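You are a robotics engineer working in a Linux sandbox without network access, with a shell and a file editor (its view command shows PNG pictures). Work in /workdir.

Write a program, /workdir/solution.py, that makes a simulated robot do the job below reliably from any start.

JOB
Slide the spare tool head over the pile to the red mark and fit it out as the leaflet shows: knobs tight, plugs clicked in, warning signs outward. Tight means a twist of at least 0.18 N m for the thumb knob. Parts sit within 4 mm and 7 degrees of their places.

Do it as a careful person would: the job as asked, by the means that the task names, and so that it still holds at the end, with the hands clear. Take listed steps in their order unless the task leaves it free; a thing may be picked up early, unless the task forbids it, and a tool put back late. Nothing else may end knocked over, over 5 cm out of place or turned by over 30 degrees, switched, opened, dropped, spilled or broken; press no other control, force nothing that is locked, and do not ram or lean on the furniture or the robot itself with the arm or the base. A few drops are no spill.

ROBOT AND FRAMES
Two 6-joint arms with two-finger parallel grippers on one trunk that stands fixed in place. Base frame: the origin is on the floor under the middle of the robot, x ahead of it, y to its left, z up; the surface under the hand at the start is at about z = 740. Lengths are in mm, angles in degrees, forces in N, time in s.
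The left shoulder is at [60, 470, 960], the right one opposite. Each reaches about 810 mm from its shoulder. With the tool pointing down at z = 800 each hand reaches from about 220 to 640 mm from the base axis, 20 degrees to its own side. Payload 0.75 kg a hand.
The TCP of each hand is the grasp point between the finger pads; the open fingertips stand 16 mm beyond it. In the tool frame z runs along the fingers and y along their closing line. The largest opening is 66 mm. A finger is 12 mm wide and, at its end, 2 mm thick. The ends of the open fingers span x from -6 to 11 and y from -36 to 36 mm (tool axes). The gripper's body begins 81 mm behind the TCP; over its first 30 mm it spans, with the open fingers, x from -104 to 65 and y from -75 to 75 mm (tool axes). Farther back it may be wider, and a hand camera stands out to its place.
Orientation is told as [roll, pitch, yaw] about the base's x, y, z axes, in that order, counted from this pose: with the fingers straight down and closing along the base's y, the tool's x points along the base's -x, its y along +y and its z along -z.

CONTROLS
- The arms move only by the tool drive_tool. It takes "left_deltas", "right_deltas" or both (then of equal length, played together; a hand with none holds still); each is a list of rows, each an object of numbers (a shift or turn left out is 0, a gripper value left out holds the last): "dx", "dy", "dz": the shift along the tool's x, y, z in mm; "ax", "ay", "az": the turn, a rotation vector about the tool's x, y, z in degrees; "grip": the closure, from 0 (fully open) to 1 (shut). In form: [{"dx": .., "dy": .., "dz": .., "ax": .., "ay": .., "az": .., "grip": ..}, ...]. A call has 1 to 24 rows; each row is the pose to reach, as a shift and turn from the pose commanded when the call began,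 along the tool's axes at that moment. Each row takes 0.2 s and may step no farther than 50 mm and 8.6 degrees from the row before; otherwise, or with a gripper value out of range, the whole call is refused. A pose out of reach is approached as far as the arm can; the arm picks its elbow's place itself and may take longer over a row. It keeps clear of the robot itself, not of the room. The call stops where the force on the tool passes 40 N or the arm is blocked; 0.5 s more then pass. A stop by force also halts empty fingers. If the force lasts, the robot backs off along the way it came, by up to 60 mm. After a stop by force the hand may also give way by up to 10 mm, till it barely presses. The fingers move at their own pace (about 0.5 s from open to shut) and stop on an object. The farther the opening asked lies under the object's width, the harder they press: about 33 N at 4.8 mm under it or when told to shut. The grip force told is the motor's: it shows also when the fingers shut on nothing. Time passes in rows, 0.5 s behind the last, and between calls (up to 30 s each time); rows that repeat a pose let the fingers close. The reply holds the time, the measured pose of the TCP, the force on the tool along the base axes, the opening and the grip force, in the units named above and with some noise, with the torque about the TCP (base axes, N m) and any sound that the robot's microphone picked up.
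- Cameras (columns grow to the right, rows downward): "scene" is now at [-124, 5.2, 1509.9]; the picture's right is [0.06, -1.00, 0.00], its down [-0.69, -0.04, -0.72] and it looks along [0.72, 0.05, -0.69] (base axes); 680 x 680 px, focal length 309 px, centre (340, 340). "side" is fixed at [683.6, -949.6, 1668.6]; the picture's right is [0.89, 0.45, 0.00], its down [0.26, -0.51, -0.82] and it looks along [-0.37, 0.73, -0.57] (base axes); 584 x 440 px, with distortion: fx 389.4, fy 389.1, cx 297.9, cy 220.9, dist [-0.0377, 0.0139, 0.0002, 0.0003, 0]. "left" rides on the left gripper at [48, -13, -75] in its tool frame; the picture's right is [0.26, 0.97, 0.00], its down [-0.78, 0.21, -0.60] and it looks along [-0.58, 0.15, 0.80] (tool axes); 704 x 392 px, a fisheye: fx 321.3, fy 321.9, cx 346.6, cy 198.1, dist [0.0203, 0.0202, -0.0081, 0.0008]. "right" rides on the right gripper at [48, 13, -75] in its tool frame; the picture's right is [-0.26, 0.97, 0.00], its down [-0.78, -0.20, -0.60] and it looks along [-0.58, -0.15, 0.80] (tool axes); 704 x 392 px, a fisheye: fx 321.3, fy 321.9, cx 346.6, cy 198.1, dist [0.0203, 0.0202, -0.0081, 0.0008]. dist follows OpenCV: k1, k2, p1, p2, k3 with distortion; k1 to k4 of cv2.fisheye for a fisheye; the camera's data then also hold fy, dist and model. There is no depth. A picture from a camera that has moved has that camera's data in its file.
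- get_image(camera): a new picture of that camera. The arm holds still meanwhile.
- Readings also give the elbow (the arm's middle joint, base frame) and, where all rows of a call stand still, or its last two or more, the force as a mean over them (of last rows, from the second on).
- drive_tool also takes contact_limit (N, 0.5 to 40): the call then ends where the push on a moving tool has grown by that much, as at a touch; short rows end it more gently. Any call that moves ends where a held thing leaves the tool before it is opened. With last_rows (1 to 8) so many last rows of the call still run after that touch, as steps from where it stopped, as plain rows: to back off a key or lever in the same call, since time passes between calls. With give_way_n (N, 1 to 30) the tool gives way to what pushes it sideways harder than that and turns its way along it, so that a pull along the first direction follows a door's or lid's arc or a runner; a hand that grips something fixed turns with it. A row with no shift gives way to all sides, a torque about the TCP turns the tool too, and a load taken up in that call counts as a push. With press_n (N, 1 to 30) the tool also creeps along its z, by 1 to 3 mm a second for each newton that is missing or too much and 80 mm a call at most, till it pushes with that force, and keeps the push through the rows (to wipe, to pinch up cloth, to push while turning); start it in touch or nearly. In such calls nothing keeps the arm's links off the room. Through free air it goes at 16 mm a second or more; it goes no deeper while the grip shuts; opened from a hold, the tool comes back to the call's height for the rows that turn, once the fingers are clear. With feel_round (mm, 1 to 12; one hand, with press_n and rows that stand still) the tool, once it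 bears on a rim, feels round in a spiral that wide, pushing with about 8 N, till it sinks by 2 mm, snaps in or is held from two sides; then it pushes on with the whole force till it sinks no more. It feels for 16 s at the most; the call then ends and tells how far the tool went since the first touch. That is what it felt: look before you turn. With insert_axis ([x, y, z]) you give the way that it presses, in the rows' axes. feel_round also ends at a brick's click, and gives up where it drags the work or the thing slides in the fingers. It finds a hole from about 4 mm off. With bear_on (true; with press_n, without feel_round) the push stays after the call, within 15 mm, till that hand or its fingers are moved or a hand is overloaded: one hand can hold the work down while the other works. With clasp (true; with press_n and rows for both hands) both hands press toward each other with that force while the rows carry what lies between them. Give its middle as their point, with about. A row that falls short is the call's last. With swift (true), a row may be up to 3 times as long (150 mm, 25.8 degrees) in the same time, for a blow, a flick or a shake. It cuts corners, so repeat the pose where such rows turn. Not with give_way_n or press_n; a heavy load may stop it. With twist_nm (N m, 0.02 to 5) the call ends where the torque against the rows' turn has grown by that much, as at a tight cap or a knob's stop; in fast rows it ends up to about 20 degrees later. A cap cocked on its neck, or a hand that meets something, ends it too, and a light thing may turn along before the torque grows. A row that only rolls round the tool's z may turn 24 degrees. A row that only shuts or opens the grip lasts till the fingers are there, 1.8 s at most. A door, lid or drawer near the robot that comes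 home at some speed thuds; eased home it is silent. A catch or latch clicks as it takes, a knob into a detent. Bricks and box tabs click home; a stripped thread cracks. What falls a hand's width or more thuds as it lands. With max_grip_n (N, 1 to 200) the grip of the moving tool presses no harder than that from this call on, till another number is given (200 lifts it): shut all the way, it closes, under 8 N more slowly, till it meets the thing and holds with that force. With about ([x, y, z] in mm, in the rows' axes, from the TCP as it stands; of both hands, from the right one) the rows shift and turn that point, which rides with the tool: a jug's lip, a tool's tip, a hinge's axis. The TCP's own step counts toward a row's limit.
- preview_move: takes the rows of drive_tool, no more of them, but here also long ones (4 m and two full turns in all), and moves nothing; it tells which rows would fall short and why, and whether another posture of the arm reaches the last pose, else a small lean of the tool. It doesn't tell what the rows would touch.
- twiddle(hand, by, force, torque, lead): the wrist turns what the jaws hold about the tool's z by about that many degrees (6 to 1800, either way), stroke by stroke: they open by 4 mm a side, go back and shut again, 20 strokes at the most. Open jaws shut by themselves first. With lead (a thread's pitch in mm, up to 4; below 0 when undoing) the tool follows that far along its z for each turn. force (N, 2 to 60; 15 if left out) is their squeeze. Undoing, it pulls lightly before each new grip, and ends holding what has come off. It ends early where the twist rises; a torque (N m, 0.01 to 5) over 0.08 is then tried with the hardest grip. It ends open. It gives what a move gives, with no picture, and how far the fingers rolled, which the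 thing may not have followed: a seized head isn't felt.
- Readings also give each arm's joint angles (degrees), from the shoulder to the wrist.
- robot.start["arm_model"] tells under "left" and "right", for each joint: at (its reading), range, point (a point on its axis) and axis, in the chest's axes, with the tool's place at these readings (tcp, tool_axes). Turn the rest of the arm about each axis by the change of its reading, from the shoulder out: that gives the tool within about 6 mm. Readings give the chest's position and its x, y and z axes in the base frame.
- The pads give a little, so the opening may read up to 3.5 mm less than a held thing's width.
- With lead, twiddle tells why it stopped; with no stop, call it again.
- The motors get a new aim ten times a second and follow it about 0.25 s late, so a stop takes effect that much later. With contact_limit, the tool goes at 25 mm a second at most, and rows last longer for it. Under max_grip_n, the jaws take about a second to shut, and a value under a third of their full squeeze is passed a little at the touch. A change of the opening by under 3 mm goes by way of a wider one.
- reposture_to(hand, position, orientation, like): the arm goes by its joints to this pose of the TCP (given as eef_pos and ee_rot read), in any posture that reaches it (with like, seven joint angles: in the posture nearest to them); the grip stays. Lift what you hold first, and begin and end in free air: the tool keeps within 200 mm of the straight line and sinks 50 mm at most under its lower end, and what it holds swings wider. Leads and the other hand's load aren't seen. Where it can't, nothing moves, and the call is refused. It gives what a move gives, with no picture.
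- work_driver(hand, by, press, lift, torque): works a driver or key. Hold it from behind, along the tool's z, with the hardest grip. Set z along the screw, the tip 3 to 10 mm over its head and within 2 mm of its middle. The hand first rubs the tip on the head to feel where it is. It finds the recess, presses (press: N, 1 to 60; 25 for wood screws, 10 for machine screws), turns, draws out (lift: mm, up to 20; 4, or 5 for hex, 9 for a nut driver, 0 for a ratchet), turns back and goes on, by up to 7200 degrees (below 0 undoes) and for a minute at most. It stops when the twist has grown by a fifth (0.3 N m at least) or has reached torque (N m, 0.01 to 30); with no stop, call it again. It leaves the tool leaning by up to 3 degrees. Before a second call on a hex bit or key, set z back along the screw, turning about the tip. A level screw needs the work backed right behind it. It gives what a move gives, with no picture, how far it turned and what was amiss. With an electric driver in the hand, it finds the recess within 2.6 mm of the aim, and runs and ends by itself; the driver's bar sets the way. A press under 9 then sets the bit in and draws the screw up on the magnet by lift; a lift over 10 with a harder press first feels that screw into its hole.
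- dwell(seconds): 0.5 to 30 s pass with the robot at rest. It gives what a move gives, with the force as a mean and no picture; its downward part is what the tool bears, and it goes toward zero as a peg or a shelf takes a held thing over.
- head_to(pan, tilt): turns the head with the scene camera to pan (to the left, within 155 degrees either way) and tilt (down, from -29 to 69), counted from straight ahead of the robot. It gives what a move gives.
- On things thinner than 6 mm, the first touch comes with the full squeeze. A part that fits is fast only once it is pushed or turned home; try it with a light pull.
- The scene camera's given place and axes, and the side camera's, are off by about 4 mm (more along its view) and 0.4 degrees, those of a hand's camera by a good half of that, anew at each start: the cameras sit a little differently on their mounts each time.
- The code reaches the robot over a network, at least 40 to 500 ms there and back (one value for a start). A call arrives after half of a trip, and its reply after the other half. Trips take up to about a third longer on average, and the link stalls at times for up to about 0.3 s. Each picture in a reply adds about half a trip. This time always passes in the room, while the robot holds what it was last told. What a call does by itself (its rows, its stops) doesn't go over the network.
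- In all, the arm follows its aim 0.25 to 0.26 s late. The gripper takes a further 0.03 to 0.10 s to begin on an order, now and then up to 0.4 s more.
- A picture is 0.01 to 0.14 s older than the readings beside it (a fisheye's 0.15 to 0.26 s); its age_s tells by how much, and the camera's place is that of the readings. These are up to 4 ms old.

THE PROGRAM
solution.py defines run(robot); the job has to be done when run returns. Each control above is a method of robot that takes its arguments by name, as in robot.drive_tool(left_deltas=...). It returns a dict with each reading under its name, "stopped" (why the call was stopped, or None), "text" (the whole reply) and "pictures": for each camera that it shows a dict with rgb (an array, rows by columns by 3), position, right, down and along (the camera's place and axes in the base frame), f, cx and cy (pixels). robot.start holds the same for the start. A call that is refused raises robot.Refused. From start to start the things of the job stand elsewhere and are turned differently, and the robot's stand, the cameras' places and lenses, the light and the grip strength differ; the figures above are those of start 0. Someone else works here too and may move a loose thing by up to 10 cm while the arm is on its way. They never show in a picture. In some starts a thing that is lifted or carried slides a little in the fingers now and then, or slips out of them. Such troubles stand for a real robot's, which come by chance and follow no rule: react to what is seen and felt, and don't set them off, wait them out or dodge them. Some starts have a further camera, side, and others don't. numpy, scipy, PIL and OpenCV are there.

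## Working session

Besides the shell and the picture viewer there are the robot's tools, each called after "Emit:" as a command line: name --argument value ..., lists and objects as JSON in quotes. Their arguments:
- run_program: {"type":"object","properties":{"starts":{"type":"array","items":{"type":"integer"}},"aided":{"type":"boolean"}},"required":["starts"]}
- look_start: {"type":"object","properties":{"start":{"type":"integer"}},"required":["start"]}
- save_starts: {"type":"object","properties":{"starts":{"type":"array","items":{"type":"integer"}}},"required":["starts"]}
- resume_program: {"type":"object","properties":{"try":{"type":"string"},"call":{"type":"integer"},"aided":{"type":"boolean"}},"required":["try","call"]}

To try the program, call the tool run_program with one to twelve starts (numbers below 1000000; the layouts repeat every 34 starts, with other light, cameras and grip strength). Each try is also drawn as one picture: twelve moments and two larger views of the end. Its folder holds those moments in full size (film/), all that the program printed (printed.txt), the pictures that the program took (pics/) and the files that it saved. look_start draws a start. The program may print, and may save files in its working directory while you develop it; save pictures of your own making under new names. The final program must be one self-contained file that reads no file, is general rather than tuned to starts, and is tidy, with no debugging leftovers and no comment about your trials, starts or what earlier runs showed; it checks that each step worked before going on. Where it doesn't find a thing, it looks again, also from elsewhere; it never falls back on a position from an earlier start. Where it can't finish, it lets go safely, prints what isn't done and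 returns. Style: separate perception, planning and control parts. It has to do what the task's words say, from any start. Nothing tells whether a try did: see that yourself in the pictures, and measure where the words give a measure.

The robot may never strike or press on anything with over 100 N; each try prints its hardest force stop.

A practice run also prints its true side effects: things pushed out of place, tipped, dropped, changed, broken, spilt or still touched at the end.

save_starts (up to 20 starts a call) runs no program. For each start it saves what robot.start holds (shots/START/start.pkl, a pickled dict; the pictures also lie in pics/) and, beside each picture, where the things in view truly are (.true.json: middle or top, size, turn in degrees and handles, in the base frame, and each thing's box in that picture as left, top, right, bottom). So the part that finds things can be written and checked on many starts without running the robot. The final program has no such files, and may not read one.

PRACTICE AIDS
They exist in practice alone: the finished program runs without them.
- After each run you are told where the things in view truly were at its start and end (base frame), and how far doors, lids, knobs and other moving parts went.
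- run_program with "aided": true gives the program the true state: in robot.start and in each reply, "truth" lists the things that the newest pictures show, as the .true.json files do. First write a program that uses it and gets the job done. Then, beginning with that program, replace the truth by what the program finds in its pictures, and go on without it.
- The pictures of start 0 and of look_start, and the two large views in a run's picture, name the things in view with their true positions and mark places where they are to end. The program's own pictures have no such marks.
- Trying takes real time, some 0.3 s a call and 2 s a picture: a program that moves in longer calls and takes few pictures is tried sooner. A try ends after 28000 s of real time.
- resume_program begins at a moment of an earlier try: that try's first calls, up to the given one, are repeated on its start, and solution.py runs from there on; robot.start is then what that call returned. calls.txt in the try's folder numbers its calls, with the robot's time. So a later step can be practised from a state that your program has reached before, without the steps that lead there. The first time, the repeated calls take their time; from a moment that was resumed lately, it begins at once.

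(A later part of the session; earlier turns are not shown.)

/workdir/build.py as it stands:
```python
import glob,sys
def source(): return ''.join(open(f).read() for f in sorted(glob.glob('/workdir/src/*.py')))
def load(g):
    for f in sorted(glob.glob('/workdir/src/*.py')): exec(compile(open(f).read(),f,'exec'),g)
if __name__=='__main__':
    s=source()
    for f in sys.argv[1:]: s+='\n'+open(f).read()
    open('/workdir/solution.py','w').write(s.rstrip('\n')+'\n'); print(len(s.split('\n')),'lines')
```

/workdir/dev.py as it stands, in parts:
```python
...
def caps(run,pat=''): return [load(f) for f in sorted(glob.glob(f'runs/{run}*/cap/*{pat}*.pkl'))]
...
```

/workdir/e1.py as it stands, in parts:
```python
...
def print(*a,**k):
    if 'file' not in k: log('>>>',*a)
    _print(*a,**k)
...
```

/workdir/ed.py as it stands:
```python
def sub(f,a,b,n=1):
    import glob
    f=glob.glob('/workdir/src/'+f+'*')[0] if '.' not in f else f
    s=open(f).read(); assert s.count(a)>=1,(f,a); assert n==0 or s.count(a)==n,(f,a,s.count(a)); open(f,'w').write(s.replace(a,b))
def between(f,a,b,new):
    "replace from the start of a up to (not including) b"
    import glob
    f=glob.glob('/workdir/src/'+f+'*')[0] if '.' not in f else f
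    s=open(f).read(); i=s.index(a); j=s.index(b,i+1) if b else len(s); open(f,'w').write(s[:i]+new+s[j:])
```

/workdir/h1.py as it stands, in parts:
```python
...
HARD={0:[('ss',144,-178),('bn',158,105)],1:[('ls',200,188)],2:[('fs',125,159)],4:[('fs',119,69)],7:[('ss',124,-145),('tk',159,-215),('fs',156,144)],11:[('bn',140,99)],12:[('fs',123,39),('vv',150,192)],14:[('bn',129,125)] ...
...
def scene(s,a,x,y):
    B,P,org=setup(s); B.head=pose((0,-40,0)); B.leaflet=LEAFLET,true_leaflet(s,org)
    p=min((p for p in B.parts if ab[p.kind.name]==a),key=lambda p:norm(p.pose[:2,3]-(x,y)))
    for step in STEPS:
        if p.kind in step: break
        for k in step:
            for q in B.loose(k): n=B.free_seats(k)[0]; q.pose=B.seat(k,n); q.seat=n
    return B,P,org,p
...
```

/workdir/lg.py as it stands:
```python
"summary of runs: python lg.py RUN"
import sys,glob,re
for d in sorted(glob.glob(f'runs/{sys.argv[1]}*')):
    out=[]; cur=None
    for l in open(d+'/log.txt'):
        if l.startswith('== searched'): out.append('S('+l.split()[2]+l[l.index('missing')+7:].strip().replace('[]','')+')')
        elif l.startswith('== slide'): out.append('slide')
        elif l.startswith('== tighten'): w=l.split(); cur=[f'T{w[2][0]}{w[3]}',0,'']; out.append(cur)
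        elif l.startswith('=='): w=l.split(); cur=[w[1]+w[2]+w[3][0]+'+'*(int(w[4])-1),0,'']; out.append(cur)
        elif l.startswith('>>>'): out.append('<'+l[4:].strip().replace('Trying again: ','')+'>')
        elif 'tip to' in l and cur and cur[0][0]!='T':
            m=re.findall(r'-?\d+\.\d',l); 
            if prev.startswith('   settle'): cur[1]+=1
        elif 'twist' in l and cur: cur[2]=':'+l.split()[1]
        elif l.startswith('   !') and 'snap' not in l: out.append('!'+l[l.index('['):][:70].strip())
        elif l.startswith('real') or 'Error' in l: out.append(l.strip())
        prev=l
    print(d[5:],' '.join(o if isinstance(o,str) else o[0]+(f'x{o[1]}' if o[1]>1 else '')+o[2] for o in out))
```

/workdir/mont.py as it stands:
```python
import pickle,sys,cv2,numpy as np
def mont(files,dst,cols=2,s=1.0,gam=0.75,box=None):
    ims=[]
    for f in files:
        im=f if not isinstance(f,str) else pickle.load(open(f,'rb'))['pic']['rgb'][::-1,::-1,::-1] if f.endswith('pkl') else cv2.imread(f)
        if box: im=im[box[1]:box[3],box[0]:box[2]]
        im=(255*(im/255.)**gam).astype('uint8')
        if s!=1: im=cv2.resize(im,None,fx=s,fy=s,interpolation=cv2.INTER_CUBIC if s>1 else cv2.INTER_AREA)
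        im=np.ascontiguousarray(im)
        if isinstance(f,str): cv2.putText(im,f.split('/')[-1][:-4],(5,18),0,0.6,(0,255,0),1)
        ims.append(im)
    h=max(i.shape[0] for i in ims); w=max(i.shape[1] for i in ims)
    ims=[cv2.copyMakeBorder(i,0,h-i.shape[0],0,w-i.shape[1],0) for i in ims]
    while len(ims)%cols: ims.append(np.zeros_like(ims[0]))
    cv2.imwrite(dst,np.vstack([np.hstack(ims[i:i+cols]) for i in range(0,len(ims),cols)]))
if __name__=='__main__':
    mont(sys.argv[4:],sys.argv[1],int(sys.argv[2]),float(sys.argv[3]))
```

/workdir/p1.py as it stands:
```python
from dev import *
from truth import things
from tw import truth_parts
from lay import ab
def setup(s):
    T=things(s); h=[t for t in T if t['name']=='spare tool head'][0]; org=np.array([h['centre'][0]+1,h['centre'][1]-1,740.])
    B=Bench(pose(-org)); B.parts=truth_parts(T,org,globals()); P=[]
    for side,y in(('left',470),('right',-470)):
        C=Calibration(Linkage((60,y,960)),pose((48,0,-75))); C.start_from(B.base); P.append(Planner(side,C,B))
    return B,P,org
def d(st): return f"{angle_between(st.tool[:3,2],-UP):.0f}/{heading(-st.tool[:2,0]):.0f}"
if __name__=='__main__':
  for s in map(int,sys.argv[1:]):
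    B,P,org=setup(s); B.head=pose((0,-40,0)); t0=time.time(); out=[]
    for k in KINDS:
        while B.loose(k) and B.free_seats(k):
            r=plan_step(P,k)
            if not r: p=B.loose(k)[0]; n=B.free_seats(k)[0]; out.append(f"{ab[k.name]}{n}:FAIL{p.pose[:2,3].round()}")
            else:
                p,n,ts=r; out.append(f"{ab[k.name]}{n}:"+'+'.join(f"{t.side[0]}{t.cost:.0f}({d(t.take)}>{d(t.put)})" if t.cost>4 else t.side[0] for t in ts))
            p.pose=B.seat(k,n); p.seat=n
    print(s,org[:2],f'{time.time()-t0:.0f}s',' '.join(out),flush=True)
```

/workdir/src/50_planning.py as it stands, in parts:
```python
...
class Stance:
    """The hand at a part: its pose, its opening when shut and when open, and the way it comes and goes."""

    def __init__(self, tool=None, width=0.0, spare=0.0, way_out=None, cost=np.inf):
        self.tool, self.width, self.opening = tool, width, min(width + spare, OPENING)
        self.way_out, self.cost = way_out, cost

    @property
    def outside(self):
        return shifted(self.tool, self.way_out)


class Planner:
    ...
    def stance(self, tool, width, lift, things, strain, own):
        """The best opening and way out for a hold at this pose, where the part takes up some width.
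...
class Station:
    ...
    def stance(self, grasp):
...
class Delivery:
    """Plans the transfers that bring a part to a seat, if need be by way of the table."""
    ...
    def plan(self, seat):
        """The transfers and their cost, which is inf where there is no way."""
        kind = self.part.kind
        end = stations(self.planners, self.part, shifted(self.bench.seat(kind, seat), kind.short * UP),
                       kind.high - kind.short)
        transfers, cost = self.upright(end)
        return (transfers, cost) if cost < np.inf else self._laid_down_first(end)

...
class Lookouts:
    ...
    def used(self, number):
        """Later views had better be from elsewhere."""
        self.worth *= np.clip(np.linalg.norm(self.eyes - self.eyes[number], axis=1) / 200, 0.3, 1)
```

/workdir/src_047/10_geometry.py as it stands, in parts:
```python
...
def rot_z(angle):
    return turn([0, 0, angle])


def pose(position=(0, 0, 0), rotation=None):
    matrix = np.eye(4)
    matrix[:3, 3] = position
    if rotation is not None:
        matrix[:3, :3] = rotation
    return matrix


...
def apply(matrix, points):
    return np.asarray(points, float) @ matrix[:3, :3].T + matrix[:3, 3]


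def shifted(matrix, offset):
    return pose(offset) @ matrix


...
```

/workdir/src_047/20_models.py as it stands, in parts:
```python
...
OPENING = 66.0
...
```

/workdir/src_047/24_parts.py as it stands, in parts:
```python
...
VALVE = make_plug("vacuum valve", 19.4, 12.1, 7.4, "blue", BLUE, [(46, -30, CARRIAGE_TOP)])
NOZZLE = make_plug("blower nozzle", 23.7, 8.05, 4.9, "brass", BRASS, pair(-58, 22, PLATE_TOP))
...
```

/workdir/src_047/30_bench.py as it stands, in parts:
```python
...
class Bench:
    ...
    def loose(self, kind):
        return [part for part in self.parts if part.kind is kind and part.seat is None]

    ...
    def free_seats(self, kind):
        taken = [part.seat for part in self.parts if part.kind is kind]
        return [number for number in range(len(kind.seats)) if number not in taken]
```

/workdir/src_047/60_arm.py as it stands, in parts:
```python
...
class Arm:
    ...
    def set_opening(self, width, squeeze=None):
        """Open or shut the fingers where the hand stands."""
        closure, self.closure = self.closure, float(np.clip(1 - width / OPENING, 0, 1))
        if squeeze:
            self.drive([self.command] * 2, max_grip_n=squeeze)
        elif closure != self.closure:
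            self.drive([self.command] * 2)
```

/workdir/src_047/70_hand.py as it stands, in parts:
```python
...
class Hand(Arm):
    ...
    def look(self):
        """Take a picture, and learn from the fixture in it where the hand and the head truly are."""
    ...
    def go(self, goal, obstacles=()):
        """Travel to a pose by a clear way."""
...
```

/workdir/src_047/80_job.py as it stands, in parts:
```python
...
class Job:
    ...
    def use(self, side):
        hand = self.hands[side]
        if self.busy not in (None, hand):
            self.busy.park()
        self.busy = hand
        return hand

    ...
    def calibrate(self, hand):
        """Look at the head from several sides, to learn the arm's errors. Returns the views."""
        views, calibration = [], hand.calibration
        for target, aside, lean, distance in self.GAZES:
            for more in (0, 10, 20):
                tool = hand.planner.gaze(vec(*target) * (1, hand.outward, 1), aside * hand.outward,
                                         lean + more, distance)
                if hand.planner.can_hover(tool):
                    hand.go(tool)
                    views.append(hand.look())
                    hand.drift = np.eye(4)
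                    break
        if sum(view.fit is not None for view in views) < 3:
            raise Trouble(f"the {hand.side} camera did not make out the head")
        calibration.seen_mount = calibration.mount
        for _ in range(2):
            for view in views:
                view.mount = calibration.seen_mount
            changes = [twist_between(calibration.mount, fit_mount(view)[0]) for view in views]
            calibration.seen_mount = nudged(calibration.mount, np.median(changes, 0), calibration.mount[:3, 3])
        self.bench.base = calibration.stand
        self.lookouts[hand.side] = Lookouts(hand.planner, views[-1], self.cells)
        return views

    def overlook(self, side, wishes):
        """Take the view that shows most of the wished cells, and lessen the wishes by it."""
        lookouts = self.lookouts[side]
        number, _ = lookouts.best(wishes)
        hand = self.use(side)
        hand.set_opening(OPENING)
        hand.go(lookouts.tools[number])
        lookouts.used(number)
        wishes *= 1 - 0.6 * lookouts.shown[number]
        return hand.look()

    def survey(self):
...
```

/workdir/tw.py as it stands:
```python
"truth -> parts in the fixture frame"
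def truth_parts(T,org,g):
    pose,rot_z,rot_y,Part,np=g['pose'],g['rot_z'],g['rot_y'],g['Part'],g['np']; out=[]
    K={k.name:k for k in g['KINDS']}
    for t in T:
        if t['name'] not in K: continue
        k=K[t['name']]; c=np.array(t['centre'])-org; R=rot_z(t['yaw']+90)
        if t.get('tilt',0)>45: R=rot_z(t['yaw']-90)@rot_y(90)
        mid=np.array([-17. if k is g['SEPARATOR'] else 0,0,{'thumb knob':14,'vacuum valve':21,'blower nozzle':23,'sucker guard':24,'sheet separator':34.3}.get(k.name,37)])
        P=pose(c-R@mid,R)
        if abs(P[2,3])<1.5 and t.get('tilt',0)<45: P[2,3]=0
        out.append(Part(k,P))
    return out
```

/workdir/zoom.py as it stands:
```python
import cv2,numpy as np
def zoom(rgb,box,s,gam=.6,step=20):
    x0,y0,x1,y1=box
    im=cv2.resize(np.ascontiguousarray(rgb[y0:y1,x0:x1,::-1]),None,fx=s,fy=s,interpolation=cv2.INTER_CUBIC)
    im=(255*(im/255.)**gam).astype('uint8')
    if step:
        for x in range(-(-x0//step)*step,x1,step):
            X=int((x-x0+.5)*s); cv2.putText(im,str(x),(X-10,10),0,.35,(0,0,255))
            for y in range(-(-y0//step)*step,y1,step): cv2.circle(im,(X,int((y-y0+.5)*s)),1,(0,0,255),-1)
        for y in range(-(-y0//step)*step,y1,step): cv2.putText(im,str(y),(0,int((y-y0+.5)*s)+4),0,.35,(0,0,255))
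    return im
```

View /workdir/v/a.png

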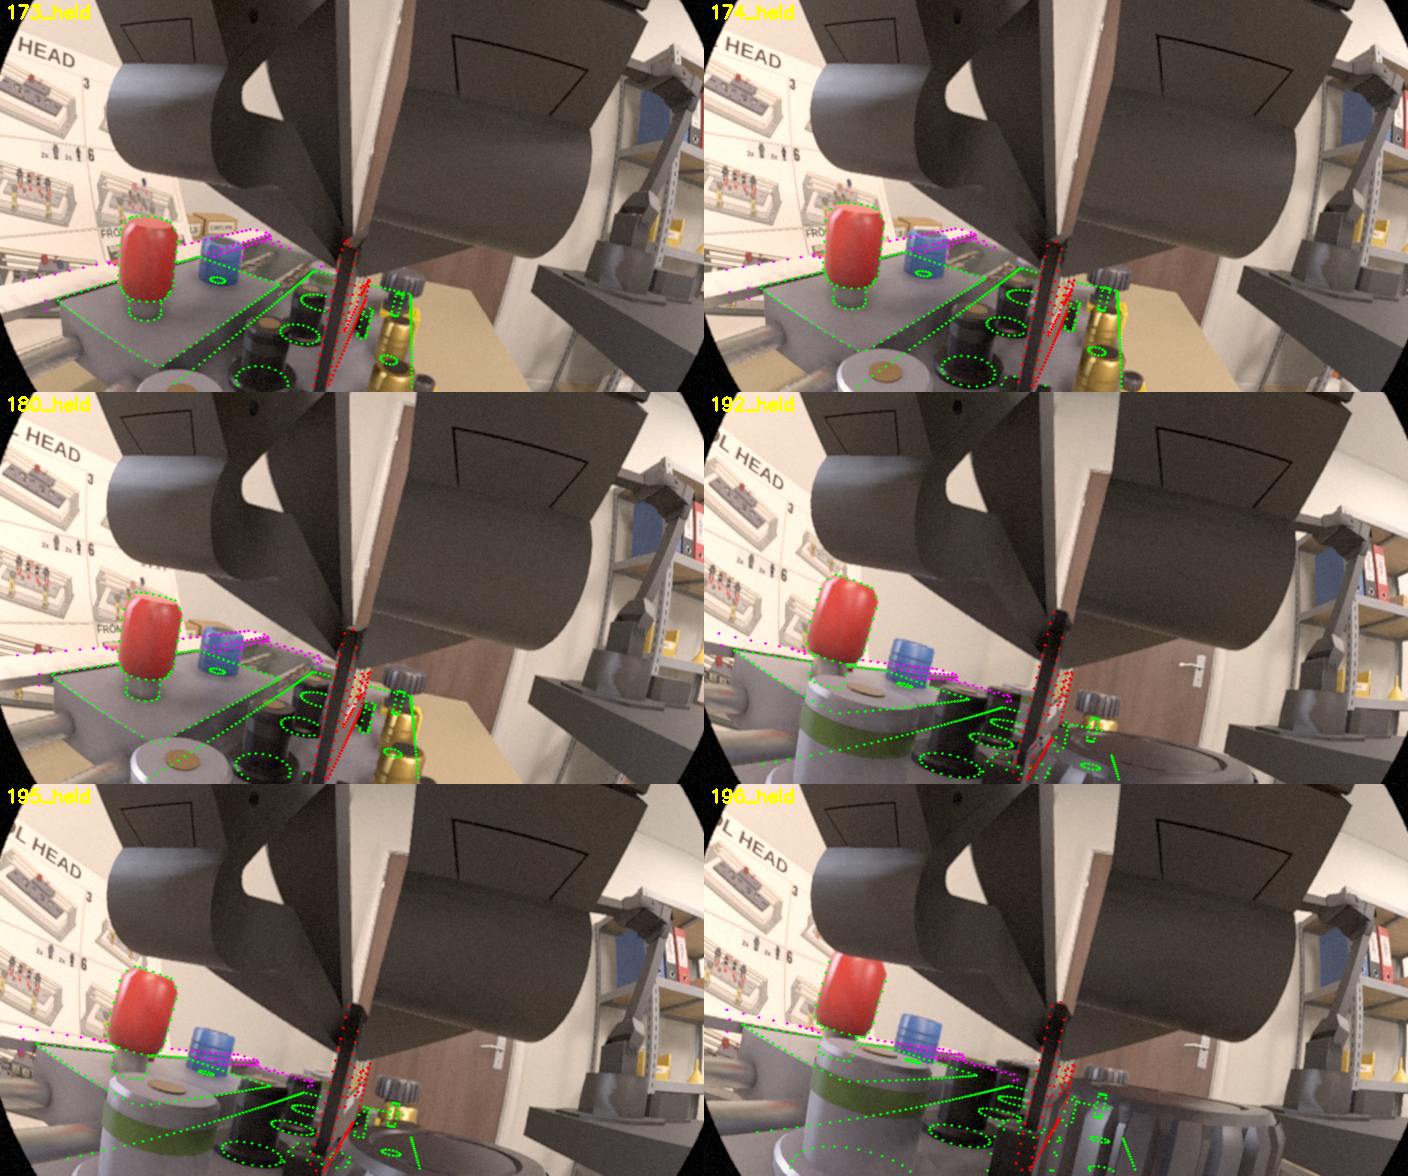

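```bash
cd /workdir && grep -v heard runs/047_start19/log.txt | grep -B14 -A8 '  ! ' | cut -c1-200 | head -40; echo; awk '/^== ls 0 left/,/^== fs 1/' runs/047_start11/log.txt | cut -c1-130; awk '/^== tk 1 right/,/^== searched/' runs/047_start11/log.txt | cut -c1-130
```

```text
   tip to [0.9 -0.9 2.9] [1.3 -1.9 8.2] [0.5, -2.9, 11.1]
   tip to [0.9 -0.9 0.0] [2.1 -2.9 7.7] [0.4, -1.4, 12.7]
   press -6.0 [3.5, -3.2, 9.4] [-62.0 -14.7 127.2]
   press -12.0 [3.9, -5.2, 10.1] [-62.9 -12.3 122.3]
   press -18.0 [4.0, -2.0, 18.1] [-63.1 -9.9 120.3]
   TRUTH blower nozzle [-65.  -7.  99.] 1
   TRUTH thumb knob [-67.  57. 118.] 0
   HEAD moved 3.1 to -36.5
   [122] seated bn [0.0 -0.1 0.4 -1.2 -0.6 -0.0] z 76.7 0.74 66 cam 0.79
== slide right 20/40 t 1233.5
   squeeze 20 23.6
   HEAD moved -3.7 to -40.2
== bn 0 left 1 g 31 40/50 40/-60 cost 5.3 t 1251.5
   [123] pre [0.3 0.2 0.0 0.0 0.0 -0.0] 0.81 103 cam None
   ! left 1265.1 ["left hand out of reach, approached as far as the arm can: row 4 (row 4: the arm would meet the robot's body; short by 8.0 mm and 0.0 degrees)"]
   [124] pre [0.1 0.0 0.0 0.0 0.0 -0.0] 0.83 115 cam None
   squeeze 5 15.1
   grip left 14.5 30.2 [-3.0, 4.6, 1.1]
   [125] held [-0.1 -0.2 -0.4 -0.4 -0.6 0.6] 0.9 90 cam None w 14.5
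   [126] held [-0.0 0.2 0.4 0.3 0.4 -0.5] 0.7 92 cam 0.71 w 14.5
   settle [0.0 0.0 26.7] [1.1 -0.6 1.9]
   settle [0.0 0.0 26.7] [0.6 -1.2 3.7]
   tip to [0.0 0.0 18.7] [-0.2 0.0 17.2] [9.0, -15.7, 2.9]

== ls 0 left 1 g 53 50/-40 50/-20 cost 5.6 t 978.3
   [113] pre [-0.4 -2.4 0.0 0.0 0.0 -0.0] 0.85 95 cam (0.62, 80)
   [114] pre [0.4 -0.1 0.0 0.0 0.0 -0.0] 0.79 123 cam None
   squeeze 5 16.1
   grip left 15.4 33.4 [-11.1, 1.2, 0.8]
   [115] held [3.0 0.2 6.4 -0.0 6.3 -0.4] 0.53 94 cam None w 15.4
   [116] held [4.6 -0.4 -5.6 -0.1 -6.0 0.4] 0.78 102 cam 0.7 w 15.4
   [117] held [0.0 0.0 0.0 0.0 0.0 -0.0] 0.78 102 cam 0.68 w 15.4
   settle [0.0 0.0 49.8] [-0.2 0.2 0.1]
   settle [0.0 0.0 49.8] [-0.2 -0.2 0.2]
   tip to [0.0 0.0 41.8] [0.5 -0.9 44.8] [3.5, -4.5, 4.1]
   [118] held [0.0 -0.0 -0.0 -0.0 -0.0 0.0] 0.67 102 cam 0.68 w 15.4
   tip to [0.0 0.0 50.8] [-0.8 0.2 47.2] [-12.4, 15.0, -1.8]
   tip to [0.0 0.0 57.8] [-0.2 -0.9 58.0] [-10.8, 13.4, -4.3]
   [119] held [-0.0 0.0 -0.0 0.0 -0.1 -0.0] 0.75 102 cam 0.69 w 15.4
   settle [0.0 0.0 49.8] [-0.0 -0.2 -0.3]
   settle [0.0 0.0 49.8] [0.1 0.2 -0.4]
   tip to [0.0 0.0 41.8] [0.8 -0.0 44.7] [5.3, -6.5, 3.7]
   [120] held [-0.1 -0.1 0.2 0.1 0.4 -0.1] 0.69 102 cam 0.68 w 15.4
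   tip to [0.0 0.0 50.8] [-0.8 0.3 47.5] [-12.0, 14.5, -3.0]
   tip to [1.0 0.0 57.8] [0.5 0.6 56.1] [-10.2, 11.3, -4.6]
   [121] held [0.1 0.1 -0.1 -0.0 -0.1 0.1] 0.76 102 cam 0.67 w 15.4
   settle [1.0 0.0 49.8] [0.2 0.1 0.3]
   settle [1.0 0.0 49.8] [0.5 0.5 0.3]
   tip to [1.0 0.0 41.8] [4.7 -0.1 47.8] [13.3, -15.3, 9.0]
   [122] held [-0.1 0.0 0.1 -0.0 1.5 0.1] 0.74 102 cam 0.7 w 15.4
   tip to [1.0 0.0 50.8] [0.2 1.4 48.1] [-10.4, 14.7, -0.8]
   tip to [0.5 0.9 57.8] [-1.7 2.4 52.5] [-10.3, 10.9, -4.0]
   [123] held [0.1 0.0 -0.0 0.1 -2.3 -0.1] 0.74 103 cam 0.71 w 15.4
   settle [0.5 0.9 49.8] [1.2 -0.8 2.5]
   settle [0.5 0.9 49.8] [-0.6 0.1 -1.2]
   tip to [0.5 0.9 41.8] [-0.2 1.1 41.5] [7.6, -9.3, 2.8]
   [124] held [-0.0 -0.1 0.0 0.0 0.2 -0.1] 0.67 104 cam 0.67 w 15.4
   tip to [0.1 0.5 26.8] [-0.0 0.5 25.7] [2.7, -3.2, 4.4]
   tip to [0.1 0.5 10.7] [0.1 0.1 10.3] [3.3, -3.2, 3.4]
   tip to [0.1 0.5 0.0] [0.1 -0.2 0.2] [5.0, -7.2, 5.9]
   TRUTH lifting sucker [-23. -61.  85.] 0
   [125] seated ls [0.1 0.5 -1.2 0.3 1.0 0.0] z 52.0 0.81 66 cam 0.75
== fs 1 left 1 g 9 30/-0 30/-40 cost 1.0 t 1043.0
== tk 1 right 2 g 7 10/10 10/50 cost 0.3 t 593.1
   [72] pre [0.2 -0.4 0.0 0.0 0.0 0.0] 0.45 142 cam None
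   [73] pre [0.4 -0.1 0.0 0.0 0.0 -0.0] 0.57 134 cam None
   squeeze 5 29.0
   grip right 28.3 30.2 [7.2, 1.5, -0.5]
   [74] held [-0.6 0.1 0.7 -0.0 0.0 -0.0] 0.61 116 cam None w 28.3
   [75] held [0.0 0.0 -0.1 0.1 0.1 -0.0] 0.74 116 cam 0.55 w 28.3
== tk 1 left 1 g 8 20/-50 20/-40 cost 0.3 t 621.8
   TRUTH thumb knob [-176.  -21.   10.] 0
   [76] pre [-0.1 -0.3 0.0 -0.0 0.0 -0.0] 0.02 138 cam (0.7, 257)
>>> Trying again: the thumb knob is not where it was.
== searched 3 79 645.2 rg[5 -310 0] rg[5 -400 0] sg[75 -355 0] bn[140 99 0] bn[160 438 0] vv[-3 193 0] fs[-169 196 0] fs[33 429 0]
```

```bash
cd /workdir && cat > ed13.py <<'E'
from ed import *
sub('70','''    @property
    def rest(self):
''','''    def look_from(self, tool):
        """Look, with the fingers open, from a pose or from as near to it as the hand gets."""
        self.set_opening(OPENING)
        with contextlib.suppress(Trouble):
            self.go(tool)
        return self.look()

    @property
    def rest(self):
''')
sub('80','''                    hand.go(tool)
                    views.append(hand.look())
''','''                    views.append(hand.look_from(tool))
''')
sub('80','''        hand = self.use(side)
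        hand.set_opening(OPENING)
        hand.go(lookouts.tools[number])
        lookouts.used(number)
        wishes *= 1 - 0.6 * lookouts.shown[number]
        return hand.look()
''','''        lookouts.used(number)
        wishes *= 1 - 0.6 * lookouts.shown[number]
        return self.use(side).look_from(lookouts.tools[number])
''')
sub('80','''        hand = self.use(side)
        hand.set_opening(OPENING)
        ahead = heading''','''        hand = self.use(side)
        ahead = heading''')
sub('80','''                hand.go(tool)
                yield hand.look()
''','''                yield hand.look_from(tool)
''')
E
python ed13.py && python build.py e1.py && timeout 500 python mock.py 19 | tail -4 | cut -c1-150; rm -rf runs/03[0-9]_start*/pics runs/04[0-6]_start*/pics
```

```text
3122 lines
== rg 1 right 1 g 92 20/-90 20/90 cost 3.9 t 320.0
>>> The head stands at the mark and is fitted out.
real time 32 robot 339.0 MB 140 cpu 34
The head stands at the mark and is fitted out.
```

Emit:
run_program --starts '[7,11,12,3,9,16]' --aided true

```text
start 7: the program ran to its end; ended at 1552 s after 942 calls; force stops 0; side effects: none; picture: runs/048_start7/film.png
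truly, at the start (base frame, mm): lifting sucker middle [489.0, 215.0, 777.0], turned -39.0 degrees; forwarding sucker middle [696.0, 164.0, 777.0], turned 0.0 degrees; sheet separator middle [680.0, -130.0, 774.0], turned 73.0 degrees; rear guide middle [545.0, -290.0, 777.0], turned -90.0 degrees; lifting sucker middle [655.0, 328.0, 777.0], turned -130.0 degrees; forwarding sucker middle [388.0, 65.0, 777.0], turned 170.0 degrees; sheet separator middle [477.0, -479.0, 774.0], turned 169.0 degrees; rear guide middle [545.0, -380.0, 777.0], turned -90.0 degrees; sucker guard middle [615.0, -335.0, 764.0], turned -90.0 degrees; blower nozzle middle [663.0, 425.0, 763.0], turned -41.0 degrees; thumb knob middle [699.0, -195.0, 754.0], turned 16.0 degrees; blower nozzle middle [441.0, 96.0, 763.0], turned 53.0 degrees; thumb knob middle [471.0, -272.0, 754.0], turned 70.0 degrees; vacuum valve middle [390.0, 378.0, 761.0], turned -33.0 degrees; spare tool head middle [539.0, 21.0, 836.0], slid to 0.0 (shut 0.0, open 40.0)
truly, at the end (base frame, mm): lifting sucker middle [529.0, -43.0, 829.0], turned 1.0 degrees; forwarding sucker middle [532.0, 54.0, 829.0], turned -47.0 degrees; sheet separator middle [463.0, 66.0, 809.0], turned -90.0 degrees; rear guide middle [523.0, 104.0, 825.0], turned -90.0 degrees; lifting sucker middle [529.0, 5.0, 829.0], turned -170.0 degrees; forwarding sucker middle [531.0, -95.0, 829.0], turned 148.0 degrees; sheet separator middle [464.0, -106.0, 809.0], turned -90.0 degrees; rear guide middle [524.0, -144.0, 825.0], turned -90.0 degrees; sucker guard middle [504.0, -20.0, 864.0], turned -89.0 degrees; blower nozzle middle [482.0, 2.0, 840.0], turned -62.0 degrees; thumb knob middle [482.0, 66.0, 858.0], turned -87.0 degrees;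 blower nozzle middle [482.0, -42.0, 840.0], turned 48.0 degrees; thumb knob middle [482.0, -106.0, 858.0], turned -8.0 degrees; vacuum valve middle [586.0, -50.0, 854.0], turned 110.0 degrees
truly, parts that move: spare tool head slides from 0 (shut) to 40 (open) mm: 0 at the start, 0 to 40.7 on the way, 40 at the end
The head stands at the mark and is fitted out.

start 11: the program ran to its end; ended at 2428 s after 1386 calls; force stops 1, the hardest at 40 N; side effects: none; picture: runs/048_start11/film.png
truly, at the start (base frame, mm): lifting sucker middle [434.0, 166.0, 777.0], turned -51.0 degrees; forwarding sucker middle [421.0, 265.0, 777.0], turned 34.0 degrees; sheet separator middle [418.0, 2.0, 774.0], turned -51.0 degrees; rear guide middle [595.0, -240.0, 777.0], turned -90.0 degrees; lifting sucker middle [739.0, 266.0, 777.0], turned 140.0 degrees; forwarding sucker middle [622.0, 498.0, 777.0], turned -127.0 degrees; sheet separator middle [452.0, -328.0, 774.0], turned -72.0 degrees; rear guide middle [595.0, -330.0, 777.0], turned -90.0 degrees; sucker guard middle [665.0, -285.0, 764.0], turned -90.0 degrees; blower nozzle middle [750.0, 507.0, 763.0], turned -124.0 degrees; thumb knob middle [474.0, -189.0, 754.0], turned -96.0 degrees; blower nozzle middle [730.0, 169.0, 763.0], turned 168.0 degrees; thumb knob middle [545.0, -348.0, 754.0], turned -160.0 degrees; vacuum valve middle [587.0, 263.0, 761.0], turned -146.0 degrees; spare tool head middle [589.0, 71.0, 836.0], slid to 0.0 (shut 0.0, open 40.0)
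truly, at the end (base frame, mm): lifting sucker middle [579.0, 55.0, 829.0], turned 13.0 degrees; forwarding sucker middle [583.0, -42.0, 829.0], turned -4.0 degrees; sheet separator middle [513.0, 117.0, 809.0], turned -90.0 degrees; rear guide middle [595.0, -240.0, 777.0], turned -90.0 degrees; lifting sucker middle [581.0, 8.0, 829.0], turned 160.0 degrees; forwarding sucker middle [583.0, 105.0, 829.0], turned -167.0 degrees; sheet separator middle [513.0, -54.0, 809.0], turned -92.0 degrees; rear guide middle [595.0, -330.0, 777.0], turned -90.0 degrees; sucker guard middle [416.0, -84.0, 742.0], turned 45.0 degrees; blower nozzle middle [532.0, 9.0, 840.0], turned -163.0 degrees; thumb knob middle [532.0, -55.0, 858.0], turned -160.0 degrees; blower nozzle middle [712.0, 527.0, 748.0], turned -176.0 degrees; thumb knob middle [532.0, 117.0, 858.0], turned -154.0 degrees; vacuum valve middle [636.0, 1.0, 854.0], turned 85.0 degrees
truly, parts that move: spare tool head slides from 0 (shut) to 40 (open) mm: 0 at the start, 0 to 40.8 on the way, 39.1 at the end
Trying again: the left hand was stopped.
Trying again: the vacuum valve sits badly.
Trying again: the left hand was stopped.
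Trying again: the vacuum valve is stuck.
Trying again: the sucker guard slipped out of the right hand.
Not done: 1 x blower nozzle not fitted; 1 x sucker guard not fitted; 2 x rear guide not fitted.

start 12: the program ran to its end; ended at 2599 s after 1544 calls; force stops 0; side effects: none; picture: runs/048_start12/film.png
truly, at the start (base frame, mm): lifting sucker middle [407.0, 382.0, 777.0], turned 27.0 degrees; forwarding sucker middle [713.0, 109.0, 777.0], turned 45.0 degrees; rear guide middle [595.0, -240.0, 777.0], turned -90.0 degrees; lifting sucker middle [532.0, 486.0, 777.0], turned -18.0 degrees; forwarding sucker middle [387.0, -25.0, 777.0], turned -13.0 degrees; sheet separator middle [413.0, -278.0, 774.0], turned -61.0 degrees; rear guide middle [595.0, -330.0, 777.0], turned -90.0 degrees; sucker guard middle [665.0, -285.0, 764.0], turned -90.0 degrees; blower nozzle middle [450.0, 524.0, 763.0], turned -61.0 degrees; thumb knob middle [449.0, -440.0, 754.0], turned 36.0 degrees; blower nozzle middle [421.0, 298.0, 763.0], turned -128.0 degrees; thumb knob middle [430.0, -110.0, 754.0], turned -173.0 degrees; vacuum valve middle [740.0, 262.0, 761.0], turned -15.0 degrees; spare tool head middle [589.0, 71.0, 836.0], slid to 0.0 (shut 0.0, open 40.0)
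truly, at the end (base frame, mm): lifting sucker middle [579.0, 7.0, 829.0], turned 63.0 degrees; forwarding sucker middle [582.0, 103.0, 829.0], turned 53.0 degrees; sheet separator middle [513.0, 117.0, 809.0], turned -91.0 degrees; rear guide middle [573.0, -94.0, 825.0], turned -90.0 degrees; lifting sucker middle [580.0, 54.0, 829.0], turned 15.0 degrees; forwarding sucker middle [583.0, -43.0, 829.0], turned 66.0 degrees; sheet separator middle [513.0, -56.0, 809.0], turned -90.0 degrees; rear guide middle [574.0, 154.0, 825.0], turned -90.0 degrees; sucker guard middle [554.0, 30.0, 864.0], turned -90.0 degrees; blower nozzle middle [532.0, 52.0, 840.0], turned -41.0 degrees; thumb knob middle [532.0, -56.0, 858.0], turned 89.0 degrees; blower nozzle middle [532.0, 8.0, 841.0], turned -91.0 degrees; thumb knob middle [532.0, 116.0, 858.0], turned 149.0 degrees; vacuum valve middle [636.0, 0.0, 854.0], turned 95.0 degrees
truly, parts that move: spare tool head slides from 0 (shut) to 40 (open) mm: 0 at the start, 0 to 45 on the way, 40 at the end
Trying again: a thumb knob did not come tight.
Trying again: the forwarding sucker was missed by the fingers.
The head stands at the mark and is fitted out.

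start 3: the program ran to its end; ended at 1689 s after 864 calls; force stops 0; side effects: none; picture: runs/048_start3/film.png
truly, at the start (base frame, mm): lifting sucker middle [617.0, 461.0, 777.0], turned 50.0 degrees; forwarding sucker middle [361.0, 309.0, 777.0], turned -110.0 degrees; sheet separator middle [550.0, -385.0, 774.0], turned 166.0 degrees; rear guide middle [495.0, -190.0, 777.0], turned -90.0 degrees; lifting sucker middle [349.0, 248.0, 777.0], turned 58.0 degrees; forwarding sucker middle [300.0, 419.0, 777.0], turned 42.0 degrees; sheet separator middle [615.0, -229.0, 774.0], turned 45.0 degrees; rear guide middle [495.0, -280.0, 777.0], turned -90.0 degrees; sucker guard middle [565.0, -235.0, 764.0], turned -90.0 degrees; blower nozzle middle [718.0, 262.0, 763.0], turned 41.0 degrees; thumb knob middle [375.0, -34.0, 754.0], turned -107.0 degrees; blower nozzle middle [662.0, 303.0, 763.0], turned -125.0 degrees; thumb knob middle [336.0, -92.0, 754.0], turned -98.0 degrees; vacuum valve middle [289.0, 121.0, 761.0], turned -164.0 degrees; spare tool head middle [489.0, 121.0, 836.0], slid to 0.0 (shut 0.0, open 40.0); leaflet middle [768.0, 8.0, 873.0], turned -92.0 degrees
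truly, at the end (base frame, mm): lifting sucker middle [480.0, 56.0, 829.0], turned -20.0 degrees; forwarding sucker middle [482.0, 6.0, 829.0], turned -151.0 degrees; sheet separator middle [413.0, -7.0, 809.0], turned -90.0 degrees; rear guide middle [474.0, -44.0, 825.0], turned -90.0 degrees; lifting sucker middle [481.0, 102.0, 829.0], turned 57.0 degrees; forwarding sucker middle [483.0, 153.0, 829.0], turned 11.0 degrees; sheet separator middle [414.0, 165.0, 809.0], turned -90.0 degrees; rear guide middle [473.0, 203.0, 825.0], turned -91.0 degrees; sucker guard middle [454.0, 79.0, 864.0], turned -90.0 degrees; blower nozzle middle [432.0, 101.0, 840.0], turned 76.0 degrees; thumb knob middle [432.0, -7.0, 858.0], turned -135.0 degrees; blower nozzle middle [432.0, 57.0, 840.0], turned -108.0 degrees; thumb knob middle [432.0, 165.0, 858.0], turned -102.0 degrees; vacuum valve middle [536.0, 49.0, 855.0], turned -115.0 degrees
truly, parts that move: spare tool head slides from 0 (shut) to 40 (open) mm: 0 at the start, 0 to 41.3 on the way, 40.9 at the end
Trying again: the blower nozzle slipped out of the left hand.
The head stands at the mark and is fitted out.

start 9: the program ran to its end; ended at 1397 s after 778 calls; force stops 0; side effects: none; picture: runs/048_start9/film.png
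truly, at the start (base frame, mm): lifting sucker middle [349.0, 322.0, 777.0], turned 156.0 degrees; forwarding sucker middle [351.0, 36.0, 777.0], turned -10.0 degrees; sheet separator middle [377.0, -347.0, 774.0], turned 110.0 degrees; rear guide middle [495.0, -290.0, 777.0], turned -90.0 degrees; lifting sucker middle [459.0, 225.0, 777.0], turned -121.0 degrees; forwarding sucker middle [468.0, 472.0, 777.0], turned -27.0 degrees; sheet separator middle [641.0, -362.0, 774.0], turned -11.0 degrees; rear guide middle [495.0, -380.0, 777.0], turned -90.0 degrees; sucker guard middle [565.0, -335.0, 764.0], turned -90.0 degrees; blower nozzle middle [353.0, 117.0, 763.0], turned -175.0 degrees; thumb knob middle [340.0, -139.0, 754.0], turned 97.0 degrees; blower nozzle middle [552.0, 235.0, 763.0], turned -48.0 degrees; thumb knob middle [327.0, -402.0, 754.0], turned -8.0 degrees; vacuum valve middle [294.0, 272.0, 761.0], turned 112.0 degrees; spare tool head middle [489.0, 21.0, 836.0], slid to 0.0 (shut 0.0, open 40.0)
truly, at the end (base frame, mm): lifting sucker middle [480.0, -44.0, 829.0], turned 43.0 degrees; forwarding sucker middle [482.0, -95.0, 829.0], turned -30.0 degrees; sheet separator middle [413.0, -107.0, 809.0], turned -90.0 degrees; rear guide middle [473.0, -144.0, 825.0], turned -90.0 degrees; lifting sucker middle [481.0, 3.0, 829.0], turned -142.0 degrees; forwarding sucker middle [482.0, 55.0, 829.0], turned -68.0 degrees; sheet separator middle [413.0, 65.0, 809.0], turned -90.0 degrees; rear guide middle [474.0, 104.0, 825.0], turned -90.0 degrees; sucker guard middle [455.0, -20.0, 864.0], turned -90.0 degrees; blower nozzle middle [432.0, 2.0, 840.0], turned -174.0 degrees; thumb knob middle [432.0, 66.0, 858.0], turned 63.0 degrees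; blower nozzle middle [432.0, -42.0, 839.0], turned -38.0 degrees; thumb knob middle [432.0, -106.0, 858.0], turned 0.0 degrees; vacuum valve middle [536.0, -50.0, 854.0], turned 2.0 degrees
truly, parts that move: spare tool head slides from 0 (shut) to 40 (open) mm: 0 at the start, 0 to 44.3 on the way, 40 at the end
The head stands at the mark and is fitted out.

start 16: the program ran to its end; ended at 1350 s after 884 calls; force stops 0; side effects: none; picture: runs/048_start16/film.png
truly, at the start (base frame, mm): lifting sucker middle [306.0, 371.0, 777.0], turned 174.0 degrees; forwarding sucker middle [699.0, 341.0, 777.0], turned -167.0 degrees; sheet separator middle [315.0, -2.0, 774.0], turned 77.0 degrees; rear guide middle [495.0, -340.0, 777.0], turned -90.0 degrees; lifting sucker middle [302.0, 207.0, 777.0], turned -104.0 degrees; forwarding sucker middle [418.0, 463.0, 777.0], turned -6.0 degrees; sheet separator middle [519.0, -271.0, 774.0], turned 66.0 degrees; rear guide middle [495.0, -430.0, 777.0], turned -90.0 degrees; sucker guard middle [565.0, -385.0, 764.0], turned -90.0 degrees; blower nozzle middle [388.0, 99.0, 763.0], turned 133.0 degrees; thumb knob middle [312.0, -227.0, 754.0], turned 40.0 degrees; blower nozzle middle [587.0, 239.0, 766.0], turned 1.0 degrees; thumb knob middle [321.0, -300.0, 754.0], turned -166.0 degrees; vacuum valve middle [696.0, 291.0, 761.0], turned 78.0 degrees; spare tool head middle [489.0, -29.0, 836.0], slid to 0.0 (shut 0.0, open 40.0)
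truly, at the end (base frame, mm): lifting sucker middle [479.0, -45.0, 829.0], turned 75.0 degrees; forwarding sucker middle [483.0, 5.0, 829.0], turned 162.0 degrees; sheet separator middle [413.0, 15.0, 809.0], turned -90.0 degrees; rear guide middle [475.0, -194.0, 825.0], turned -90.0 degrees; lifting sucker middle [479.0, -94.0, 829.0], turned -47.0 degrees; forwarding sucker middle [481.0, -145.0, 829.0], turned -86.0 degrees; sheet separator middle [413.0, -157.0, 809.0], turned -91.0 degrees; rear guide middle [475.0, 52.0, 825.0], turned -90.0 degrees; sucker guard middle [455.0, -69.0, 864.0], turned -90.0 degrees; blower nozzle middle [432.0, -92.0, 839.0], turned 51.0 degrees; thumb knob middle [432.0, 16.0, 858.0], turned -48.0 degrees; blower nozzle middle [432.0, -48.0, 839.0], turned -29.0 degrees; thumb knob middle [432.0, -156.0, 858.0], turned 142.0 degrees; vacuum valve middle [536.0, -100.0, 854.0], turned 109.0 degrees
truly, parts that move: spare tool head slides from 0 (shut) to 40 (open) mm: 0 at the start, 0 to 41.6 on the way, 40.3 at the end
Trying again: the sheet separator slipped out of the right hand.
Trying again: the vacuum valve sits badly.
The head stands at the mark and is fitted out.
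```

```bash
cd /workdir; python lg.py 048 2>&1 | cut -c1-700; grep -n '^==\|^>>>\|  !' runs/048_start11/log.txt | grep -v heard | cut -c1-260 | tail -32
```

```text
048_start11 S(26) slide ss0rx2 ss1l tk0r Tr24:0.34 tk1r+ tk1l Tl12:0.56 ls1l ls0l fs1l fs0l+ fs0r !['stopped in row 2 (right hand): the held thing left the tool; the com vv0l !['left hand out of reach, approached as far as the arm can: row 1 (row <the left hand was stopped.> vv0l vv0lx5 <the vacuum valve sits badly.> vv0l !['stopped in row 2 (left hand): the force on the tool passed its limit <the left hand was stopped.> vv0l <the vacuum valve is stuck.> S(3) vv0l+ vv0lx5 bn0l sgFl sgFr sweep0l sgFr sgFl S(12) sgFl sgFr sweep0l sgFr sgFl S(20['bn']) S(6) sgFl sgFr !['heard: thud', 'stopped in row 9 (right hand): the held thing left th <the sucker guard slipped out of the right hand.> S(3) sg
048_start12 S(29) slide ss0r ss1r+ ss1l square0l tk0r Tr24:0.35 <a thumb knob did not come tight.> Tr24:0.26 tk1l Tl12:0.35 slide ls1l slide ls0l fs1l <the forwarding sucker was missed by the fingers.> S(3) fs0r vvFl sgFl sgFr sweep0l sgFr sgFl S(12) sgFl sgFr sweep0l sgFr sgFl S(9) fs1l vv0r bn1l bn0l sg0l sg0r rg0r rg1r+ rg1l <The head stands at the mark and is fitted out.> real time 3213 robot 2599.3 MB 358 cpu 248
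048_start16 S(26) slide ss1rx2 ss0r !['stopped in row 1 (right hand): the held thing left the tool; the com <the sheet separator slipped out of the right hand.> S(3) ss0r tk0r Tr0:0.55 tk1r Tl12:0.45 ls1l ls0l slide fs1l fs0l+ fs0r vv0l <the vacuum valve sits badly.> vv0r bn1l slide bn0l slide sg0rx2 rg0r rg1r <The head stands at the mark and is fitted out.> real time 1907 robot 1350.3 MB 339 cpu 88
048_start3 S(26) slide ss0r square0r ss1r+ ss1l square0l tk1l Tl0:0.51 tk0r Tr12:0.48 ls1l ls0l fs1l fs0l vv0l bn0l bn1l !['stopped in row 5 (left hand): the held thing left the tool; the comm <the blower nozzle slipped out of the left hand.> S(6) bn1l+ bn1l sg0rx2 rg0r rg1r+ rg1l slide <The head stands at the mark and is fitted out.> real time 2268 robot 1688.6 MB 324 cpu 110
048_start7 S(26) slide ss0r square0r tkFr sgFr sweep0r sgFl sgFr S(3) ss1r+ ss1l tk0r Tr0:0.57 tk1l Tl12:0.43 ls1l ls0lx2 fs0r fs1l vv0l slide bn1l slide bn0l sg0r sg0lx2 rg0rx2 rg1r+ rg1l <The head stands at the mark and is fitted out.> real time 2256 robot 1551.9 MB 337 cpu 141
048_start9 S(26) slide ss0r ss1r tk0r Tr0:0.43 tk1lx2 Tl0:0.52 ls1l ls0l fs0r fs1l vv0lx2 slide bn1r slide bn0l slide sg0rx3 rg0r rg1r+ rg1l <The head stands at the mark and is fitted out.> real time 1940 robot 1396.7 MB 323 cpu 69
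323:   ! left 1208.1 ['stopped in row 2 (left hand): the force on the tool passed its limit at 40 N (the readings are from after the stop); the commanded pose is now the measured one']
324:>>> Trying again: the left hand was stopped.
325:== vv 0 left 1 g 54 59/-29 60/-20 cost 8.1 t 1212.1
330:>>> Trying again: the vacuum valve is stuck.
332:== searched 3 160 1252.7 rg[5 -310 0] rg[5 -400 0] sg[75 -355 0] bn[140 99 0] bn[160 438 0] vv[-40 -48 112]L missing []
333:== vv 0 left 2 g 87 42/92 12/-8 cost 14.3 t 1252.7
342:== vv 0 left 1 g 33 30/-101 60/-20 cost 6.2 t 1295.7
391:== bn 0 left 1 g 31 40/-0 40/-40 cost 2.5 t 1375.4
411:== sg F left 1 g 140 47/43 45/-8 cost 34.6 t 1417.6
412:== sg F right 1 g 10 42/86 33/67 cost 34.6 t 1417.6
430:== sweep 0 left 1 t 1491.4
448:== sg F right 1 g 193 59/8 0/45 cost 12.0 t 1572.2
449:== sg F left 1 g 140 held 40/-153 cost 12.0 t 1572.2
459:== searched 12 231 1722.4 rg[5 -310 0] rg[5 -400 0] sg[-157 -174 3]L bn[139 102 7]L missing []
460:== sg F left 1 g 144 44/-12 45/-6 cost 31.2 t 1722.4
461:== sg F right 1 g 193 1/45 46/14 cost 31.2 t 1722.4
475:== sweep 0 left 1 t 1804.6
493:== sg F right 1 g 193 46/14 0/45 cost 11.6 t 1885.7
494:== sg F left 1 g 144 held 44/-12 cost 11.6 t 1885.7
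505:== searched 20 282 2090.1 rg[5 -310 0] rg[5 -400 0] sg[-156 -171 2]L missing ['bn']
506:== searched 6 288 2123.7 rg[5 -310 0] rg[5 -400 0] sg[-156 -171 2]L bn[144 104 6]L missing []
507:== sg F left 1 g 144 44/-12 45/-6 cost 32.0 t 2123.7
508:== sg F right 1 g 193 0/45 46/14 cost 32.0 t 2123.7
516:>>> Trying again: the sucker guard slipped out of the right hand.
518:== searched 3 294 2192.8 rg[5 -310 0] rg[5 -400 0] bn[144 104 6]L sg[-175 -121 1]L missing []
519:== sg F left 1 g 144 48/16 45/-6 cost 36.2 t 2192.8
520:== sg F right 1 g 194 0/35 49/34 cost 36.2 t 2192.8
535:== sweep 0 left 1 t 2259.2
563:== sg F right 1 g 193 46/14 0/45 cost 11.6 t 2342.9
564:== sg F left 1 g 144 held 44/-12 cost 11.6 t 2342.9
573:== searched 3 327 2420.9 rg[5 -310 0] rg[5 -400 0] sg[-159 -171 2]L bn[123 435 7]L missing []
574:>>> Not done: 1 x blower nozzle not fitted; 1 x sucker guard not fitted; 2 x rear guide not fitted.
```

```bash
cd /workdir && cat > z5.py <<'E'
from h1 import *
s=11; a,x,y=HARD[s][0]; B,P,org,p=scene(s,a,x,y)
for q in B.loose(NOZZLE)+B.loose(VALVE):
    if q is not p: n=B.free_seats(q.kind)[0]; q.pose=B.seat(q.kind,n); q.seat=n
seat=B.free_seats(NOZZLE)[0]
for X,Y in ((123,456),(110,456),(123,480),(140,456),(160,456),(120,420),(150,420),(150,300),(150,240)):
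    out=[]
    for yaw in range(0,360,30):
        w=pose(rotation=rot_z(yaw))@NOZZLE.rests[1]; c=apply(w,NOZZLE.middle); p.pose=shifted(w,(X-c[0],Y-c[1],0))
        D=Delivery(P,p); st=D.start[0]; take=min(st.stance(g).cost+st.costs[g] for g in range(len(st.floor)))
        ts,cost=D.plan(seat) if take<np.inf and yaw%90==0 else ([],np.nan)
        out.append(f'{yaw}:{take:.0f}'+(f'/{cost:.0f}({len(ts)})' if cost==cost else ''))
    print(X,Y,' '.join(out),flush=True)
E
timeout 550 python z5.py; grep TRUTH runs/048_start11/log.txt | grep blower | tail -3;  python - <<'E'
from dev import *
v=caps('048_start11')[-1]; print(v.name)
E
```

```text
123 456 0:13/32(2) 30:12 60:12 90:13/18(1) 120:10 150:5 180:6/7(1) 210:7 240:7 270:11/13(1) 300:12 330:15
110 456 0:12/31(2) 30:12 60:12 90:12/17(1) 120:9 150:5 180:6/7(1) 210:7 240:7 270:10/12(1) 300:12 330:14
123 480 0:13/32(2) 30:12 60:13 90:13/18(1) 120:10 150:5 180:6/7(1) 210:7 240:7 270:11/13(1) 300:13 330:15
140 456 0:14/34(2) 30:14 60:14 90:13/18(1) 120:11 150:6 180:6/7(1) 210:7 240:8 270:13/17(1) 300:14 330:17
160 456 0:15/35(2) 30:16 60:inf 90:13/18(1) 120:15 150:7 180:6/7(1) 210:8 240:10 270:13/18(1) 300:15 330:19
120 420 0:12/31(2) 30:12 60:15 90:13/17(1) 120:9 150:5 180:8/9(1) 210:9 240:10 270:12/18(1) 300:12 330:14
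150 420 0:14/34(2) 30:15 60:14 90:14/19(1) 120:11 150:6 180:7/8(1) 210:7 240:10 270:13/18(1) 300:15 330:17
150 300 0:15/35(2) 30:17 60:inf 90:inf 120:14 150:9 180:8/9(1) 210:10 240:inf 270:inf 300:16 330:17
150 240 0:19/39(2) 30:inf 60:inf 90:inf 120:16 150:10 180:11/12(1) 210:inf 240:inf 270:inf 300:inf 330:inf
   TRUTH blower nozzle [124. 383.   2.] 90
   TRUTH blower nozzle [115. 422.   2.] 90
   TRUTH blower nozzle [112. 457.   1.] 90
327_sv
```

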